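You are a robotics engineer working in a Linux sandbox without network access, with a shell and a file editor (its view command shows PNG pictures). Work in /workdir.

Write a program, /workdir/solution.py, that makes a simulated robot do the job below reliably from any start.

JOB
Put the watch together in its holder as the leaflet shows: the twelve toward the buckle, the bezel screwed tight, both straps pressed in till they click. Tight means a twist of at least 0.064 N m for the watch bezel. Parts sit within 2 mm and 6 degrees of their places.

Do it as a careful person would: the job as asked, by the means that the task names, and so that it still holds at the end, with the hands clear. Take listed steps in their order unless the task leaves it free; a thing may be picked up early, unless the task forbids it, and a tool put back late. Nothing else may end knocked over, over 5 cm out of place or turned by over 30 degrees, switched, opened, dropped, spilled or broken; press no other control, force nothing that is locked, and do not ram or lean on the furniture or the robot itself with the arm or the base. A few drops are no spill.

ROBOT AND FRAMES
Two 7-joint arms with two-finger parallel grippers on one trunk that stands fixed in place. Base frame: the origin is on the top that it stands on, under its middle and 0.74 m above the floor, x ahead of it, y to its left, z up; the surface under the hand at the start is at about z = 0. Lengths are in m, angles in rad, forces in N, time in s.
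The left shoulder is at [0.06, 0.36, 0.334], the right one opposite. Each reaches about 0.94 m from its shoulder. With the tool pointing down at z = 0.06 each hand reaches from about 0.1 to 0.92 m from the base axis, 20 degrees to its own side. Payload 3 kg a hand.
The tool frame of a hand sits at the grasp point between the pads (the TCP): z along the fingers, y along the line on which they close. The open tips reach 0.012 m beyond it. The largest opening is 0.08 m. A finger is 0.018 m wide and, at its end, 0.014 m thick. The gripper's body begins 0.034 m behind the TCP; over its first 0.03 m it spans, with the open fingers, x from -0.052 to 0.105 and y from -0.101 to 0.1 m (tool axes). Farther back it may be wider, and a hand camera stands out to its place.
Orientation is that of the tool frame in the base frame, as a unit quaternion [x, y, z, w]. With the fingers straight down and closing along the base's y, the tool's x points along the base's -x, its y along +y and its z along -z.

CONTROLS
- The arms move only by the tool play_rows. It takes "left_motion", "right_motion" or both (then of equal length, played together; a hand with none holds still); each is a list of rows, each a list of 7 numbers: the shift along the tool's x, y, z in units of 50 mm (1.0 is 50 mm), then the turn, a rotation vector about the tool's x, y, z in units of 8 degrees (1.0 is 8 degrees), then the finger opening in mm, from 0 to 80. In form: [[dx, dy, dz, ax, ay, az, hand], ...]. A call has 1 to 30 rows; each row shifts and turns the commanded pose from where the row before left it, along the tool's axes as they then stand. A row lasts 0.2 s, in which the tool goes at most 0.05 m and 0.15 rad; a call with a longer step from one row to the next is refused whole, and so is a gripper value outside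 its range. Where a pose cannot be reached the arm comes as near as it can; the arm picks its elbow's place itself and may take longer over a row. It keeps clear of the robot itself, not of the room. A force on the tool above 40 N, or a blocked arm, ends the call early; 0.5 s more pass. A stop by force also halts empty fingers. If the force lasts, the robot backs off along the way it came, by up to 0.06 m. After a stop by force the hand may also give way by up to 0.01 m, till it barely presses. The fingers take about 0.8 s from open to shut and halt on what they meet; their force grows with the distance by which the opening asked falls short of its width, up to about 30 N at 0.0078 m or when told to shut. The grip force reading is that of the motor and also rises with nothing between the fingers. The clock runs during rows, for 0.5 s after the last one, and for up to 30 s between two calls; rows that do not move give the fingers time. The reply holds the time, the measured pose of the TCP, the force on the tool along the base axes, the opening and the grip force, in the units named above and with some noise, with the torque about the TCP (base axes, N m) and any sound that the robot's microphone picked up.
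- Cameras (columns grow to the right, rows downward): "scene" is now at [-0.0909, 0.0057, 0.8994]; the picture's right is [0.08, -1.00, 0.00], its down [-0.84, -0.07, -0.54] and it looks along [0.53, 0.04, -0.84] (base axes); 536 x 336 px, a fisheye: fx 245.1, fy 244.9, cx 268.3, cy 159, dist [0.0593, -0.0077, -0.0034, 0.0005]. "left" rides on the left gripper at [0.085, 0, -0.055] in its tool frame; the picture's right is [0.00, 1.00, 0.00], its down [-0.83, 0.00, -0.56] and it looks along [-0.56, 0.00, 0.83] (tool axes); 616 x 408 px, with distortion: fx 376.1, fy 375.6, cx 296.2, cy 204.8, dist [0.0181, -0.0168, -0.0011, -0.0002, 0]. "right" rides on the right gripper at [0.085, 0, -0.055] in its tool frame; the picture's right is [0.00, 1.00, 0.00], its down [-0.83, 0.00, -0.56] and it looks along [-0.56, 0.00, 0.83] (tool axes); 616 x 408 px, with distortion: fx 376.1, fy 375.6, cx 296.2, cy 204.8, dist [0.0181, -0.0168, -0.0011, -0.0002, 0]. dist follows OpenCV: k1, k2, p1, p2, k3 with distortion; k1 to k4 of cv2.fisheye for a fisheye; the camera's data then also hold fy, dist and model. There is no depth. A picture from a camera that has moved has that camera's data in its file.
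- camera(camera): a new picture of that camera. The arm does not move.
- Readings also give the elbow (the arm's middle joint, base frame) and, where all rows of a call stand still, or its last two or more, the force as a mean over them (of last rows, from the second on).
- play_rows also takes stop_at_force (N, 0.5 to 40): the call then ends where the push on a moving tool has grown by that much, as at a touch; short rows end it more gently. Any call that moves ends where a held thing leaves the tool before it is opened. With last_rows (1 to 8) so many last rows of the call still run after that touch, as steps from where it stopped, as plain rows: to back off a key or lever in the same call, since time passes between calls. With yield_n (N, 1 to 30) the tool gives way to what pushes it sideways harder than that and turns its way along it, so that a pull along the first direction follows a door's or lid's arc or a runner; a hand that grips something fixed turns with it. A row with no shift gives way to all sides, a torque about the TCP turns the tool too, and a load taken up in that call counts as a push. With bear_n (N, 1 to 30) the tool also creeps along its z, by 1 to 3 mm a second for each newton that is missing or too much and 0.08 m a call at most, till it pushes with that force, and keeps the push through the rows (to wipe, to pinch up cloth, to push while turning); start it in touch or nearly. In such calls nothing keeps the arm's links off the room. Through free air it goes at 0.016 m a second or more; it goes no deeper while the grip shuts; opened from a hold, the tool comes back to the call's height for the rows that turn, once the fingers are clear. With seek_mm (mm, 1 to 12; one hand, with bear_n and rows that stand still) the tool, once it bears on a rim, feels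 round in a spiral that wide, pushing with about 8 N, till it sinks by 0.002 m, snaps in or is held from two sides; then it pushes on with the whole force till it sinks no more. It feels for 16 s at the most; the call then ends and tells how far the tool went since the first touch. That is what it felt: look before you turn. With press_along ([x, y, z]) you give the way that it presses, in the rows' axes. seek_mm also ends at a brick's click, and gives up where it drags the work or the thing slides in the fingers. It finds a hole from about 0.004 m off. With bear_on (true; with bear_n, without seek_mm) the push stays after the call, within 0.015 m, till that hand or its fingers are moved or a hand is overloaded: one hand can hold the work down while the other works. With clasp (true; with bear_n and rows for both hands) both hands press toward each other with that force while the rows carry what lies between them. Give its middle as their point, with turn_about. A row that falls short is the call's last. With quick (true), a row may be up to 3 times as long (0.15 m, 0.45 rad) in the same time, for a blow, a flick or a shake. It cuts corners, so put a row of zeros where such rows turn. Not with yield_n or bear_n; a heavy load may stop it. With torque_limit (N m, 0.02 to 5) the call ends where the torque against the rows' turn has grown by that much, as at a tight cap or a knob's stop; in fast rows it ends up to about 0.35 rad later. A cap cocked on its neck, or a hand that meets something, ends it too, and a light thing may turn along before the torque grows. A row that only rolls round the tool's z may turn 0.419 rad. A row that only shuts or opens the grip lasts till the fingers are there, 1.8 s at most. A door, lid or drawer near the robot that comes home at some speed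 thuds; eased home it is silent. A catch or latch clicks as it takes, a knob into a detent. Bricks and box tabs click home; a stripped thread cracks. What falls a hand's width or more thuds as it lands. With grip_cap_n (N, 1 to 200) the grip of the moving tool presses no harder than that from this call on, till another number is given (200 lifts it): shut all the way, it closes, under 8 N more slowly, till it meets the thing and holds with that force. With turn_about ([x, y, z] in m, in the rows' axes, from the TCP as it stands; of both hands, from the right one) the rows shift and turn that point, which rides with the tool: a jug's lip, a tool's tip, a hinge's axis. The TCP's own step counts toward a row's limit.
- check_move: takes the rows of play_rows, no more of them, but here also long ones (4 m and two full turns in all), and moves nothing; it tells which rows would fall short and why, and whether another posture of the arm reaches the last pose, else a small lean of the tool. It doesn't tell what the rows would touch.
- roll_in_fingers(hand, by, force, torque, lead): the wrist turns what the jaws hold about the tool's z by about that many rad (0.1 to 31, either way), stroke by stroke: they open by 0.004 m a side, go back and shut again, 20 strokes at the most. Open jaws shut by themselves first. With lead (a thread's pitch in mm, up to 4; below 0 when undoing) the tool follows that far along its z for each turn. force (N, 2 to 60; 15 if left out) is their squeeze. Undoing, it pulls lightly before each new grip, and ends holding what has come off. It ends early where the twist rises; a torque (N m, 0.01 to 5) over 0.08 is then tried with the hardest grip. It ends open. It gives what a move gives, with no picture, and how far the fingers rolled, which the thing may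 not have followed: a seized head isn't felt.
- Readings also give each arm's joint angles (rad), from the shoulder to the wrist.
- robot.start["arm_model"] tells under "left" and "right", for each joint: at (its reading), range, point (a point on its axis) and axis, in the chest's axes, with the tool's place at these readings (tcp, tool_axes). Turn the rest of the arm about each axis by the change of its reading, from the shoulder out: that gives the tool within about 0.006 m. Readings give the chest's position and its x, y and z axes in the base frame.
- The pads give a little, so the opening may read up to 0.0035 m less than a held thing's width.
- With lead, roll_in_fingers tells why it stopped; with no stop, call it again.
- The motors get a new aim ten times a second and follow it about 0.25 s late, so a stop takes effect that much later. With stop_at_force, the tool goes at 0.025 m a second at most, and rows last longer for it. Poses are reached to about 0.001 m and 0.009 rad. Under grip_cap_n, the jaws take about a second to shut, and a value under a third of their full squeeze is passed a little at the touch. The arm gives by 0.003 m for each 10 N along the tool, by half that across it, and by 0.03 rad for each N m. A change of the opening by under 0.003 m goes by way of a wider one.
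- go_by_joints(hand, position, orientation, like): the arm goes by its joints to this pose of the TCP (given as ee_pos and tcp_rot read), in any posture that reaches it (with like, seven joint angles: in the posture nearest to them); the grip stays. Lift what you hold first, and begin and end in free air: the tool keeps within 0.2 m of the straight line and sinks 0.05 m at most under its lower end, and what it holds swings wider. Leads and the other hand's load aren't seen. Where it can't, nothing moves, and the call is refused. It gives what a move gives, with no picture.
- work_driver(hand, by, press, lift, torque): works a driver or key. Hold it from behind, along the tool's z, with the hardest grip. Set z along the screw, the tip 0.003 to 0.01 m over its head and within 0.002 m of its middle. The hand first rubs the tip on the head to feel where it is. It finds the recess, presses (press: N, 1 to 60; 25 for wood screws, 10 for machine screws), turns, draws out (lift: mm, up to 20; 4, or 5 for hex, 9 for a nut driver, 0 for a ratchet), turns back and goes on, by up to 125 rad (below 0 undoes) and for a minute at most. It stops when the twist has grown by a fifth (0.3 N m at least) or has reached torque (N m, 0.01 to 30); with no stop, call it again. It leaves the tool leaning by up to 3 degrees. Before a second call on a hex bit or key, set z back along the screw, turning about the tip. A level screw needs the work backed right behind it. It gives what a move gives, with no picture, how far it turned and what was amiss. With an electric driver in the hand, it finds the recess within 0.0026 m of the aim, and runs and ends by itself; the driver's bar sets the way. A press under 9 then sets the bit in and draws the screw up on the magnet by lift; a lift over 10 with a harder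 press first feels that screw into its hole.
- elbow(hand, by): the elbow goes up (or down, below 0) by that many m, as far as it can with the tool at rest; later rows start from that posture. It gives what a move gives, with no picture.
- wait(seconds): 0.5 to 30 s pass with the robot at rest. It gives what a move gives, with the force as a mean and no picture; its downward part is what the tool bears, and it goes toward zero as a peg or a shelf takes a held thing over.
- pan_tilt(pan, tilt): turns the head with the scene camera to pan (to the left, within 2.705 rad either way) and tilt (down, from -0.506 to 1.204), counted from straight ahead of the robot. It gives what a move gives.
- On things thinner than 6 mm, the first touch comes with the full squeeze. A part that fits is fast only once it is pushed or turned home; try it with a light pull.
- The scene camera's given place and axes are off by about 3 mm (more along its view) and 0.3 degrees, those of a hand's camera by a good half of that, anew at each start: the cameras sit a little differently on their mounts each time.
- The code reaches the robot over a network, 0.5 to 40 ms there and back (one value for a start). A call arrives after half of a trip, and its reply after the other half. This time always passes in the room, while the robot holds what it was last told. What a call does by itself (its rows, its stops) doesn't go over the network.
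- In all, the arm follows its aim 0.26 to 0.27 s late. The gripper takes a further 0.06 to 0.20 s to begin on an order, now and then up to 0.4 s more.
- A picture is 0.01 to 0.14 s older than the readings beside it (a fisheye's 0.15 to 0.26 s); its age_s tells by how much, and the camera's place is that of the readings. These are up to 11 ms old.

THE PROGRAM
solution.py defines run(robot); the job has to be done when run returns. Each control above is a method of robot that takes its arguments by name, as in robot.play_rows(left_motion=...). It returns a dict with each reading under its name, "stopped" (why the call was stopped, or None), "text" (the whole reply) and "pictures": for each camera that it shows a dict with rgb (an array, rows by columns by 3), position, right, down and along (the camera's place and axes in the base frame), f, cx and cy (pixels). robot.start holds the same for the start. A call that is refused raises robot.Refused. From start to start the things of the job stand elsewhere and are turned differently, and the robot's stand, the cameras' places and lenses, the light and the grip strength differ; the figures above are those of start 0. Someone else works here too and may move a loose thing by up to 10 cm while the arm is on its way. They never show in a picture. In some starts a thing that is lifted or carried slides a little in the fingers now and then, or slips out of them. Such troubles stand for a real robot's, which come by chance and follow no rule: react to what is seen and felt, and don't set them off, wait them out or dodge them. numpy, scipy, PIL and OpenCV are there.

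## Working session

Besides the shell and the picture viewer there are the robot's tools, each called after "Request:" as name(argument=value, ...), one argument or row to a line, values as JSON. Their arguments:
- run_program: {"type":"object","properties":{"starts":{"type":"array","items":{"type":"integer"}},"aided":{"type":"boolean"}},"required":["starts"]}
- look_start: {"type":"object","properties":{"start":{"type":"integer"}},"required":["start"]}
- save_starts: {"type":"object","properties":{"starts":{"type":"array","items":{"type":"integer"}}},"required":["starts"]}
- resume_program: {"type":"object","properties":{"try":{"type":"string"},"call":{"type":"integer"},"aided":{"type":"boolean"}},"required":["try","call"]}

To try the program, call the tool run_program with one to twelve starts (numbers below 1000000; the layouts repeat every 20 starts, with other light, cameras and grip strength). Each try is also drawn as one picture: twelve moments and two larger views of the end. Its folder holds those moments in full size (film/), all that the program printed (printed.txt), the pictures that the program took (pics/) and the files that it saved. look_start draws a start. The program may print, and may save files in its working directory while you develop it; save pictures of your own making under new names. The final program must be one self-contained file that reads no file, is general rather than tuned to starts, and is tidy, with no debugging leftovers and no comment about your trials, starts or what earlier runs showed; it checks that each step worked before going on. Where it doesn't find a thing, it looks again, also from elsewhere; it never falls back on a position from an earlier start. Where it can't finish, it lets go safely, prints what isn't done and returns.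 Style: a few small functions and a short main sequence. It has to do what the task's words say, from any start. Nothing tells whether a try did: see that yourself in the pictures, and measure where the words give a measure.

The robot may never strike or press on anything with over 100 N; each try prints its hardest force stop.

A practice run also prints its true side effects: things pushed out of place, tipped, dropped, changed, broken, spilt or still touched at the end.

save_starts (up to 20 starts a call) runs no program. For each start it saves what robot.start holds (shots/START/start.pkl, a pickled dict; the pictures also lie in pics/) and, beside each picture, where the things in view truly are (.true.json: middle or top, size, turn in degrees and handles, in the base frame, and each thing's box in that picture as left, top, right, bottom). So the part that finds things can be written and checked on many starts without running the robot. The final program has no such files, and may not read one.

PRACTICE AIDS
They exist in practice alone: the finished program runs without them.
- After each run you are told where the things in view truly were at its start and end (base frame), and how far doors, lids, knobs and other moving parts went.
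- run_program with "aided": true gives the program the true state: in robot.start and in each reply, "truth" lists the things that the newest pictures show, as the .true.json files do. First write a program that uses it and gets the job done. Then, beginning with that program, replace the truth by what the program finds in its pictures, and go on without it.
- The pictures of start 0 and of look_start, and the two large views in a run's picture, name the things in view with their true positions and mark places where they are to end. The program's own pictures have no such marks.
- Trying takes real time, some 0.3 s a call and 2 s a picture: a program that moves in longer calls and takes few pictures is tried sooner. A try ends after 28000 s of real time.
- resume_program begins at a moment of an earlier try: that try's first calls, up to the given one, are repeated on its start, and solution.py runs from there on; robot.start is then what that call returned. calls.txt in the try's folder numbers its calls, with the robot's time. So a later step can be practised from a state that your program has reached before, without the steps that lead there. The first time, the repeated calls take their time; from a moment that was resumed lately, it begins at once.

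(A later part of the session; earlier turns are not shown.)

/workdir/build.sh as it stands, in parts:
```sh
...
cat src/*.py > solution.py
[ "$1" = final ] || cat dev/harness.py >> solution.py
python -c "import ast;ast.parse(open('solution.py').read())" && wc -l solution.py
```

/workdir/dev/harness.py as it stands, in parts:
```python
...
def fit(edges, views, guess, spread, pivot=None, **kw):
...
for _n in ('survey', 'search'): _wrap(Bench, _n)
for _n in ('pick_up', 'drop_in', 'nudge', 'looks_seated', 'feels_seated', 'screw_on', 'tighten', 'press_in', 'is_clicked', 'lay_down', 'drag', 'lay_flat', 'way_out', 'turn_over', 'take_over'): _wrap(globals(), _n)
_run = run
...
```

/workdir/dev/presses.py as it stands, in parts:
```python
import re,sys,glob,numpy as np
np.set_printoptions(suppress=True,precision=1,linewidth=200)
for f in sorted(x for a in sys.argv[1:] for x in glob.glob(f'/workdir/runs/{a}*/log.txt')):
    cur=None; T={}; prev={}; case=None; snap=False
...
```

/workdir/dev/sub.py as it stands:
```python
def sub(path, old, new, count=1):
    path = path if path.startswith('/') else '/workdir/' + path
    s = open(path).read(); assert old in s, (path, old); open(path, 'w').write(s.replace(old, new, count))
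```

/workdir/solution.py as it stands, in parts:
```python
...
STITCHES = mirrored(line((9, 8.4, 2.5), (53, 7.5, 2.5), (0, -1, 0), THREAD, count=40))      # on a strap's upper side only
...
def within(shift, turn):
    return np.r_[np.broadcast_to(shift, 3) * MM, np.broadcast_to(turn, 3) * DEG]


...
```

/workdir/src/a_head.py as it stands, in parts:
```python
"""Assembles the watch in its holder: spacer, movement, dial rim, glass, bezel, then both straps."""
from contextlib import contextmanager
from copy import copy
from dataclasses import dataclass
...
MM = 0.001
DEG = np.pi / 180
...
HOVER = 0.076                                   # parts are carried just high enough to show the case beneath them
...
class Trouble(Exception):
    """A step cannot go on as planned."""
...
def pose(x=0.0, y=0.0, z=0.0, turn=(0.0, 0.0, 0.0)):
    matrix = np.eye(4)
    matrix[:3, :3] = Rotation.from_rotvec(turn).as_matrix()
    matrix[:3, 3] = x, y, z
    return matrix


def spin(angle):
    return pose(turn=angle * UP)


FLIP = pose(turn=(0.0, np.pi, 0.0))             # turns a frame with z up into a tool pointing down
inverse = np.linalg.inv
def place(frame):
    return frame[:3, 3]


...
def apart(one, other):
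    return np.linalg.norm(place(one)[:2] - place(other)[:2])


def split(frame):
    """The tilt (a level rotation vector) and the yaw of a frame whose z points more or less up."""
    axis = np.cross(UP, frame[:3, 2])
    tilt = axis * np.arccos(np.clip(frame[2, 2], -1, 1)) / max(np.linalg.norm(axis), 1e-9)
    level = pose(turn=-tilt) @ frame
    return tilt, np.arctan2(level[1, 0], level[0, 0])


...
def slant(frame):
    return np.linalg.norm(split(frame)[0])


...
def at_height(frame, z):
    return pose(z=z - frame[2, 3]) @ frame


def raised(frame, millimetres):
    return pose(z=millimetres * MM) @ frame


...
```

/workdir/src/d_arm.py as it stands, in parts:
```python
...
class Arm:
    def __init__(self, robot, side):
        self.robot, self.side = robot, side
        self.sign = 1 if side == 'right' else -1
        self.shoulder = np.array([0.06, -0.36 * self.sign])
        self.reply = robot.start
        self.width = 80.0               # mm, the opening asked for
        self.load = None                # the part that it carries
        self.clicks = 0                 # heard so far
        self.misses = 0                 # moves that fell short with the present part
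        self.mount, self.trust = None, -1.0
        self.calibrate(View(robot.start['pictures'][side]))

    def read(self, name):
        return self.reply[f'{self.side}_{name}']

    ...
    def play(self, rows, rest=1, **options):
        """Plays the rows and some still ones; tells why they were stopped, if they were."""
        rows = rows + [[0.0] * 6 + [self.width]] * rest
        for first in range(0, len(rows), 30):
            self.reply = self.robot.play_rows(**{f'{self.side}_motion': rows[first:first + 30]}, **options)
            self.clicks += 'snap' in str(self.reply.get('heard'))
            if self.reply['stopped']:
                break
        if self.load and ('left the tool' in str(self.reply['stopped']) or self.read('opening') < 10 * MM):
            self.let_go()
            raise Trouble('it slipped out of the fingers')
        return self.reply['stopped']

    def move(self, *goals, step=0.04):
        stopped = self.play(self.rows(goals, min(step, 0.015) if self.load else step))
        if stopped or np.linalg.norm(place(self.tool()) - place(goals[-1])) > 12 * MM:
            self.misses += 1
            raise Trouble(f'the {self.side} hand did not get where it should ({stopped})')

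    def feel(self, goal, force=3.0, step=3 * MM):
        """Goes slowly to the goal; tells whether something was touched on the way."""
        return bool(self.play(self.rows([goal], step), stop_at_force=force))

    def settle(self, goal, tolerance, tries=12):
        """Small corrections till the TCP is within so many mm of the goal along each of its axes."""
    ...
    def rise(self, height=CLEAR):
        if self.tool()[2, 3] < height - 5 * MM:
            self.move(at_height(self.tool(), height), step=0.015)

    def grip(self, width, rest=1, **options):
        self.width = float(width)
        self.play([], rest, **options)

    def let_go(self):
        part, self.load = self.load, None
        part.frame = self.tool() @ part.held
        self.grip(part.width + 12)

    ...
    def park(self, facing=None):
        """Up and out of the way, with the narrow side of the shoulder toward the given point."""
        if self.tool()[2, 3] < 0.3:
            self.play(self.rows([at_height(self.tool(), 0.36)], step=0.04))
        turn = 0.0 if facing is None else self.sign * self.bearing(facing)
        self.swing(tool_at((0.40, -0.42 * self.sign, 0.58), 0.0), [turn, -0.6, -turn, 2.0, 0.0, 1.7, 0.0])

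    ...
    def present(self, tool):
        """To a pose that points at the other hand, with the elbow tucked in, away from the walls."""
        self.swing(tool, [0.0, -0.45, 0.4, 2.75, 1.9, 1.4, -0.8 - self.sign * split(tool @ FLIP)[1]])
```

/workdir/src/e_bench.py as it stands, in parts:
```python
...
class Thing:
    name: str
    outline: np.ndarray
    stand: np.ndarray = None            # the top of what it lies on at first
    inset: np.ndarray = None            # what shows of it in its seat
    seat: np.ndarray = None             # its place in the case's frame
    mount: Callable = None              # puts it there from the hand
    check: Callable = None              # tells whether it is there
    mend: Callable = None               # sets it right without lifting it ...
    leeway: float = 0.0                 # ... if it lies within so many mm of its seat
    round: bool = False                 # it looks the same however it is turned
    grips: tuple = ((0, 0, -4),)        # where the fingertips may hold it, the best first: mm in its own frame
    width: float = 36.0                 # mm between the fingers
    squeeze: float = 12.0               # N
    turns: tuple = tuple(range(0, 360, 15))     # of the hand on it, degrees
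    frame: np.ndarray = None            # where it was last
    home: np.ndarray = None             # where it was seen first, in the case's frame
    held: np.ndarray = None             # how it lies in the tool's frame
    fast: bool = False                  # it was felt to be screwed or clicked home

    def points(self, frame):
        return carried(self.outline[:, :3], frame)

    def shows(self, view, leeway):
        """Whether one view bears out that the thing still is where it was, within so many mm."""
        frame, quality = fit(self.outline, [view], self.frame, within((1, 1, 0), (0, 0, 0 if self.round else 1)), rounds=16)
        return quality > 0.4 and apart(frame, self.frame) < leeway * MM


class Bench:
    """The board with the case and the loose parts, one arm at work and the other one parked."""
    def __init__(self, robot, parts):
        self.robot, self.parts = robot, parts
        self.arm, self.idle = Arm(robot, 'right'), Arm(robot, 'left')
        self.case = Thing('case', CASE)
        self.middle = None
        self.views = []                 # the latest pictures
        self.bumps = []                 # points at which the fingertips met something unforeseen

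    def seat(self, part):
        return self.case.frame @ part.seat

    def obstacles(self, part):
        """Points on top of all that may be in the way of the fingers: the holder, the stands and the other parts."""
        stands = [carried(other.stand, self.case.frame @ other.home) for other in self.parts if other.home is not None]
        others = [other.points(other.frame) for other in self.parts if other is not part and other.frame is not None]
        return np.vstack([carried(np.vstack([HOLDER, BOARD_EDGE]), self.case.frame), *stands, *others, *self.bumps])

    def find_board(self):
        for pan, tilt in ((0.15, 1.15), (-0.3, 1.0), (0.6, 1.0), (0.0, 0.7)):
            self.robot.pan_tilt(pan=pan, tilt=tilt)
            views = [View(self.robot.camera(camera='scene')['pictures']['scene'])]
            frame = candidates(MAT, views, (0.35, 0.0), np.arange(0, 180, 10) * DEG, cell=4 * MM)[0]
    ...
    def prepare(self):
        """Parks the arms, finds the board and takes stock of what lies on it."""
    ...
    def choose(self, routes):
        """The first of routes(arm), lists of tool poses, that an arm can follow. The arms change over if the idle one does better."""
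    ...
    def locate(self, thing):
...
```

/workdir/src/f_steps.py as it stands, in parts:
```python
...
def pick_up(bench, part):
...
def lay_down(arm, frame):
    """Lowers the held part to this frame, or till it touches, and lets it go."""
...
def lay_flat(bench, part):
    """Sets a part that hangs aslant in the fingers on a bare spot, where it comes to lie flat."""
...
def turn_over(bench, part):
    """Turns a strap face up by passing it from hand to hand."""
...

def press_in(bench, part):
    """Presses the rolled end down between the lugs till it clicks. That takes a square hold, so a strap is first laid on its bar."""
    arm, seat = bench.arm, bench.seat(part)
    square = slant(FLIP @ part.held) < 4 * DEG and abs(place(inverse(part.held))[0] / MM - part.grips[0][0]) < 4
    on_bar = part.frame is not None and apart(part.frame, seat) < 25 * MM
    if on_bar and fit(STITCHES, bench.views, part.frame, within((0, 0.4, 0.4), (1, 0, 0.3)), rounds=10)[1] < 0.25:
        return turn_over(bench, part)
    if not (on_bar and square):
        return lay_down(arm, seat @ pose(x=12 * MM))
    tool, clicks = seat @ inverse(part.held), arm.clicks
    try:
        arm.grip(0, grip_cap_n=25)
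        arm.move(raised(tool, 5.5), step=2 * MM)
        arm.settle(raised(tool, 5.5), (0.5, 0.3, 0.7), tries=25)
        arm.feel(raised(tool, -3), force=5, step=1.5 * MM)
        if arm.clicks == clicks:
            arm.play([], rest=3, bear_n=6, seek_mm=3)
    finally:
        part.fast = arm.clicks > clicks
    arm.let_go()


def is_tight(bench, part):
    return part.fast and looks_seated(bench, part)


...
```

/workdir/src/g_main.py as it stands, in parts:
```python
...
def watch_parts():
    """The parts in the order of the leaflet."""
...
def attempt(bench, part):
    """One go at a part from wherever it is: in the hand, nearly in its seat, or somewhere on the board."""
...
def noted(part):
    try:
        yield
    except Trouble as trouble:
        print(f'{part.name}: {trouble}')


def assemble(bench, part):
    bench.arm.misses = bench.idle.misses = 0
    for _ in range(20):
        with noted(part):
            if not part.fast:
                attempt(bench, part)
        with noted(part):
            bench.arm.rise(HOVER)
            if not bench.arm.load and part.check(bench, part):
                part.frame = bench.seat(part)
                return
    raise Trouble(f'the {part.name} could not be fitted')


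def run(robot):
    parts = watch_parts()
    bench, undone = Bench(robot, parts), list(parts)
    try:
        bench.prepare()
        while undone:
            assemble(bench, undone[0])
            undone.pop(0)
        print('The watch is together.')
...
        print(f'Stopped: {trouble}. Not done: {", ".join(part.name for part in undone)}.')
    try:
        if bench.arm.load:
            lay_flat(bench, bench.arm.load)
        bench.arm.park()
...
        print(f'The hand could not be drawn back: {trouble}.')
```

```bash
cd /workdir/dev; cp -r ../src src_v4; python - <<'E'
from sub import sub
sub('src/a_head.py','from contextlib import contextmanager\n','import re\nfrom contextlib import contextmanager\n')
sub('src/d_arm.py','''    def __init__(self, robot, side):
        self.robot, self.side = robot, side''','''    def __init__(self, robot, side, hear):
        self.robot, self.side, self.hear = robot, side, hear''')
sub('src/d_arm.py','''        self.clicks = 0                 # heard so far
''','')
sub('src/d_arm.py','''            self.clicks += 'snap' in str(self.reply.get('heard'))
''','''            self.hear(str(self.reply.get('heard')))
''')
sub('src/e_bench.py','''    fast: bool = False                  # it was felt to be screwed or clicked home
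''','''    fast: bool = False                  # it was felt to be screwed tight, or heard to click home
    done: bool = False
''')
sub('src/e_bench.py','''Arm(robot, 'right'), Arm(robot, 'left')''','''Arm(robot, 'right', self.hear), Arm(robot, 'left', self.hear)''')
sub('src/e_bench.py','''met something unforeseen

''','''met something unforeseen
        self.present = None             # the part being worked on
        self.clicked = []

    def hear(self, sounds):
        """A snap is the present strap catching in the lugs; a pop is the last one that caught coming out again."""
        for sound in re.findall('snap|pop', sounds):
            if sound == 'snap' and self.present and self.present.mount is press_in:
                self.clicked.append(self.present)
                self.present.fast = True
            elif sound == 'pop' and self.clicked:
                strap = self.clicked.pop()
                strap.fast = strap.done = False

''')
s=open('/workdir/src/f_steps.py').read()
a=s.index('def press_in'); b=s.index('def is_tight')
s=s[:a]+'''def lay_out(bench, part):
    """Lays a strap on its bar or, if this arm cannot get there, on a stand that is free, leaning away from the leaflet."""
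    spots = [bench.seat(part) @ pose(x=12 * MM)]
    for other in bench.parts:
        if other.mount is press_in and other.home is not None and (other is part or other.done):
            home = bench.case.frame @ other.home @ pose(x=other.stand[:, 0].mean() - part.stand[:, 0].mean())
            spots.append(pose(*place(home), turn=(0, -10 * DEG, 0)) @ spin(split(home)[1]))
    tool = bench.choose(lambda arm: [[at_height(tool, HOVER), tool] for tool in spots @ inverse(part.held)])[-1]
    lay_down(bench.arm, tool @ part.held)


def press_in(bench, part):
    """Presses the rolled end down between the lugs till it clicks. That takes a square hold, so a strap is first laid on its bar."""
    arm, tool = bench.arm, bench.seat(part) @ inverse(part.held)
    square = slant(FLIP @ part.held) < 4 * DEG and abs(place(inverse(part.held))[0] / MM - part.grips[0][0]) < 4
    on_bar = part.frame is not None and apart(part.frame, bench.seat(part)) < 25 * MM
    if not part.fast:                   # one that lay between the lugs may have caught as it was lifted
        if on_bar and fit(STITCHES, bench.views, part.frame, within((0, 0.4, 0.4), (1, 0, 0.3)), rounds=10)[1] < 0.25:
            return turn_over(bench, part)
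        if not (on_bar and square):
            return lay_out(bench, part)
        arm.grip(0, grip_cap_n=25)
        arm.move(raised(tool, 5.5), step=2 * MM)
        arm.settle(raised(tool, 5.5), (0.5, 0.3, 0.7), tries=25)
    arm.feel(raised(at_height(arm.tool(), tool[2, 3]) if part.fast else tool, -3), force=5, step=1.5 * MM)
    if not part.fast:
        arm.play([], rest=3, bear_n=6, seek_mm=3)
    if not part.fast:
        arm.move(raised(arm.tool(), 2), step=1 * MM)
    arm.let_go()


'''+s[b:]
open('/workdir/src/f_steps.py','w').write(s)
s=open('/workdir/src/g_main.py').read()
a=s.index('def assemble')
s=s[:a]+'''def assemble(bench, part):
    bench.present, bench.arm.misses, bench.idle.misses = part, 0, 0
    for _ in range(20):
        with noted(part):
            if bench.arm.load or not part.fast:
                attempt(bench, part)
        with noted(part):
            bench.arm.rise(HOVER)
            if not bench.arm.load and part.check(bench, part):
                part.frame, part.done = bench.seat(part), True
                return
    raise Trouble(f'the {part.name} could not be fitted')


def run(robot):
    parts = watch_parts()
    bench = Bench(robot, parts)
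    try:
        bench.prepare()
        for part in 2 * parts:          # the second round is for a strap that has come out again
            if not part.done:
                assemble(bench, part)
    except (Trouble, Blocked, robot.Refused) as trouble:
        print(f'Stopped: {trouble}.')
    try:
        if bench.arm.load:
            lay_flat(bench, bench.arm.load)
        bench.arm.park()
    except (Trouble, Blocked, robot.Refused) as trouble:
        print(f'The hand could not be drawn back: {trouble}.')
    undone = ', '.join(part.name for part in parts if not part.done)
    print(f'Not done: {undone}.' if undone else 'The watch is together.')
'''
open('/workdir/src/g_main.py','w').write(s)
sub('dev/harness.py',"'lay_down', ","'lay_down', 'lay_out', ")
E
cat > exp_turn.py <<'E'

# ======== experiment: turn a strap face down, then let the program put it right
def _run(robot):
    parts = watch_parts(); bench = Bench(robot, parts); bench.prepare()
    for part in parts[5:]:
        bench.present = part
        for k in range(4):
            with noted(part):
                if not bench.arm.load: bench.locate(part); pick_up(bench, part)
                turn_over(bench, part)
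                break
        assemble(bench, part)
    bench.arm.park()
    print([(p.name, p.fast, p.done) for p in parts[5:]])
E
cd ..; ./build.sh; cat dev/exp_turn.py >> solution.py; cat dev/exp_drop.py
```

```text
1121 solution.py

# ======== experiment: how do dropped parts come to rest
def _run(robot):
    parts = watch_parts(); bench = Bench(robot, parts)
    rnd = np.random.default_rng(int(abs(robot.start['right_ee_pos'][0]) * 1e4 + robot.start['pictures']['scene']['rgb'].sum() % 1000))
    bench.prepare()
    for part in parts:
        try:
            part.squeeze = max(part.squeeze, 12)
            if not bench.confirm(part, part.frame): print(part.name, 'not at home'); continue
            over, grasp = bench.choose(lambda arm: grasp_routes(arm, part, bench.case.frame @ part.seat))[:2]
            arm = bench.arm; arm.width = part.width + 14
            arm.move(over, raised(grasp, 16)); arm.feel(grasp); arm.settle(grasp, (1.5, 1, 1)); arm.grip(0, grip_cap_n=part.squeeze)
            part.held = inverse(arm.tool()) @ part.frame
            rows = arm.rows([at_height(arm.tool(), 0.066), at_height(bench.case.frame @ part.seat @ inverse(part.held), 0.066)], 0.008)
            k = int(rnd.integers(2, len(rows)))
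            rows = rows[:k + 2]
            for r in rows[k:]: r[6] = part.width + 10
            arm.width = part.width + 10
            try: arm.play(rows, rest=5)
            except Trouble as t: print('  ', t); arm.grip(part.width + 10, rest=4)
            spot = level(arm.tool() @ part.held); spot[2, 3] = 0.012
            arm.rise()
            views = bench.close_up(part, spot); truth = arm.reply.get('truth')
            views += bench.survey(STATIONS[0]); truth = truth + arm.reply.get('truth')
            key = dict(zip([p.name for p in parts], ['spacer', 'watch movement', 'dial rim', 'glass', 'bezel', 'buckle', 'long']))[part.name]
            t = next((t for t in truth if key in t['name'] and 'size' in t), None)
            print(part.name, 'let go at', (place(spot) - place(bench.case.frame))[:2] * 1000, '->', t and (np.array(t['centre']) * 1000 - np.r_[place(bench.case.frame)[:2] * 1000, 0], t['yaw'], t['tilt']))
            _SHOTS.append(dict(drop=part.name, spot=spot, case=bench.case.frame, truth=t, all=truth, views=[v.picture['_id'] for v in views], n=_ST['n']))
        except Trouble as t:
            print(part.name, 'trouble', t); bench.arm.grip(60); bench.arm.rise()
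```

Request:
run_program(
  starts=[64,74,79,63],
  aided=true,
)

```text
start 64: the program ran to its end; ended at 601 s after 428 calls; force stops 0; side effects: none; picture: runs/052_start64/film.png
truly, at the start (base frame, m): watch movement middle [0.203, 0.15, 0.026], turned -115.0 degrees; watch bezel middle [0.143, -0.118, 0.027], turned -90.0 degrees; buckle strap middle [0.267, -0.063, 0.024], turned -90.0 degrees; long watch strap middle [0.267, 0.161, 0.023], turned -90.0 degrees; watch leaflet middle [0.436, 0.111, 0.133], turned -83.0 degrees
truly, at the end (base frame, m): watch movement middle [0.203, 0.15, 0.026], turned -115.0 degrees; dial rim middle [0.203, -0.05, 0.024], turned -90.0 degrees; watch bezel middle [0.143, -0.118, 0.027], turned -90.0 degrees; buckle strap middle [0.139, -0.02, 0.034], turned -89.0 degrees; long watch strap middle [0.139, 0.128, 0.033], turned -90.0 degrees
[('buckle strap', True, True), ('long strap', True, True)]
calls 428 robot s 601 real s 792

start 74: the program ran to its end; ended at 544 s after 416 calls; force stops 0; side effects: none; picture: runs/052_start74/film.png
truly, at the start (base frame, m): watch movement middle [0.303, 0.3, 0.026], turned -115.0 degrees; watch glass middle [0.313, 0.2, 0.024], turned -90.0 degrees; watch bezel middle [0.243, 0.032, 0.027], turned -90.0 degrees; buckle strap middle [0.367, 0.087, 0.024], turned -90.0 degrees; long watch strap middle [0.367, 0.311, 0.023], turned -90.0 degrees; watch leaflet middle [0.53, 0.145, 0.133], turned -86.0 degrees; open watch case middle [0.236, 0.2, 0.035], turned -90.0 degrees; watch board middle [0.288, 0.2, 0.018], turned -90.0 degrees
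truly, at the end (base frame, m): watch movement middle [0.303, 0.3, 0.026], turned -115.0 degrees; dial rim middle [0.303, 0.1, 0.024], turned -90.0 degrees; watch glass middle [0.313, 0.2, 0.024], turned -90.0 degrees; watch bezel middle [0.243, 0.032, 0.027], turned -90.0 degrees; buckle strap middle [0.239, 0.129, 0.034], turned -89.0 degrees; long watch strap middle [0.237, 0.277, 0.033], turned -90.0 degrees
long strap: the right hand did not get where it should (None)
[('buckle strap', True, True), ('long strap', True, True)]
calls 416 robot s 544 real s 733

start 79: the program ran to its end; ended at 401 s after 235 calls; force stops 0; side effects: none; picture: runs/052_start79/film.png
truly, at the start (base frame, m): watch movement middle [0.253, 0.1, 0.026], turned -115.0 degrees; watch bezel middle [0.193, -0.168, 0.027], turned -90.0 degrees; buckle strap middle [0.317, -0.113, 0.024], turned -90.0 degrees; long watch strap middle [0.317, 0.111, 0.023], turned -90.0 degrees; watch leaflet middle [0.501, -0.047, 0.133], turned -98.0 degrees; purple display cloth middle [0.437, -0.548, 0.034]; cloth basket middle [0.373, -0.5, 0.04], turned -90.0 degrees; pink polishing cloth middle [0.291, -0.484, 0.04]
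truly, at the end (base frame, m): watch movement middle [0.253, 0.1, 0.026], turned -115.0 degrees; dial rim middle [0.253, -0.1, 0.024], turned -90.0 degrees; watch glass middle [0.263, 0.0, 0.024], turned -90.0 degrees; watch bezel middle [0.193, -0.168, 0.027], turned -90.0 degrees; buckle strap middle [0.187, -0.069, 0.034], turned -91.0 degrees; long watch strap middle [0.188, 0.079, 0.033], turned -90.0 degrees
[('buckle strap', True, True), ('long strap', True, True)]
calls 235 robot s 401 real s 518

start 63: the program ran to its end; ended at 513 s after 304 calls; force stops 0; side effects: none; picture: runs/052_start63/film.png
truly, at the start (base frame, m): watch movement middle [0.253, 0.2, 0.026], turned -115.0 degrees; watch bezel middle [0.193, -0.068, 0.027], turned -90.0 degrees; buckle strap middle [0.317, -0.013, 0.024], turned -90.0 degrees; long watch strap middle [0.317, 0.211, 0.023], turned -90.0 degrees; watch leaflet middle [0.473, 0.01, 0.133], turned -87.0 degrees; watch board middle [0.238, 0.1, 0.018], turned -90.0 degrees; open watch case middle [0.186, 0.1, 0.035], turned -90.0 degrees
truly, at the end (base frame, m): watch movement middle [0.253, 0.2, 0.026], turned -115.0 degrees; watch bezel middle [0.193, -0.068, 0.027], turned -90.0 degrees; buckle strap middle [0.188, 0.031, 0.034], turned -90.0 degrees; long watch strap middle [0.188, 0.179, 0.033], turned -90.0 degrees
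[('buckle strap', True, True), ('long strap', True, True)]
calls 304 robot s 513 real s 647
```

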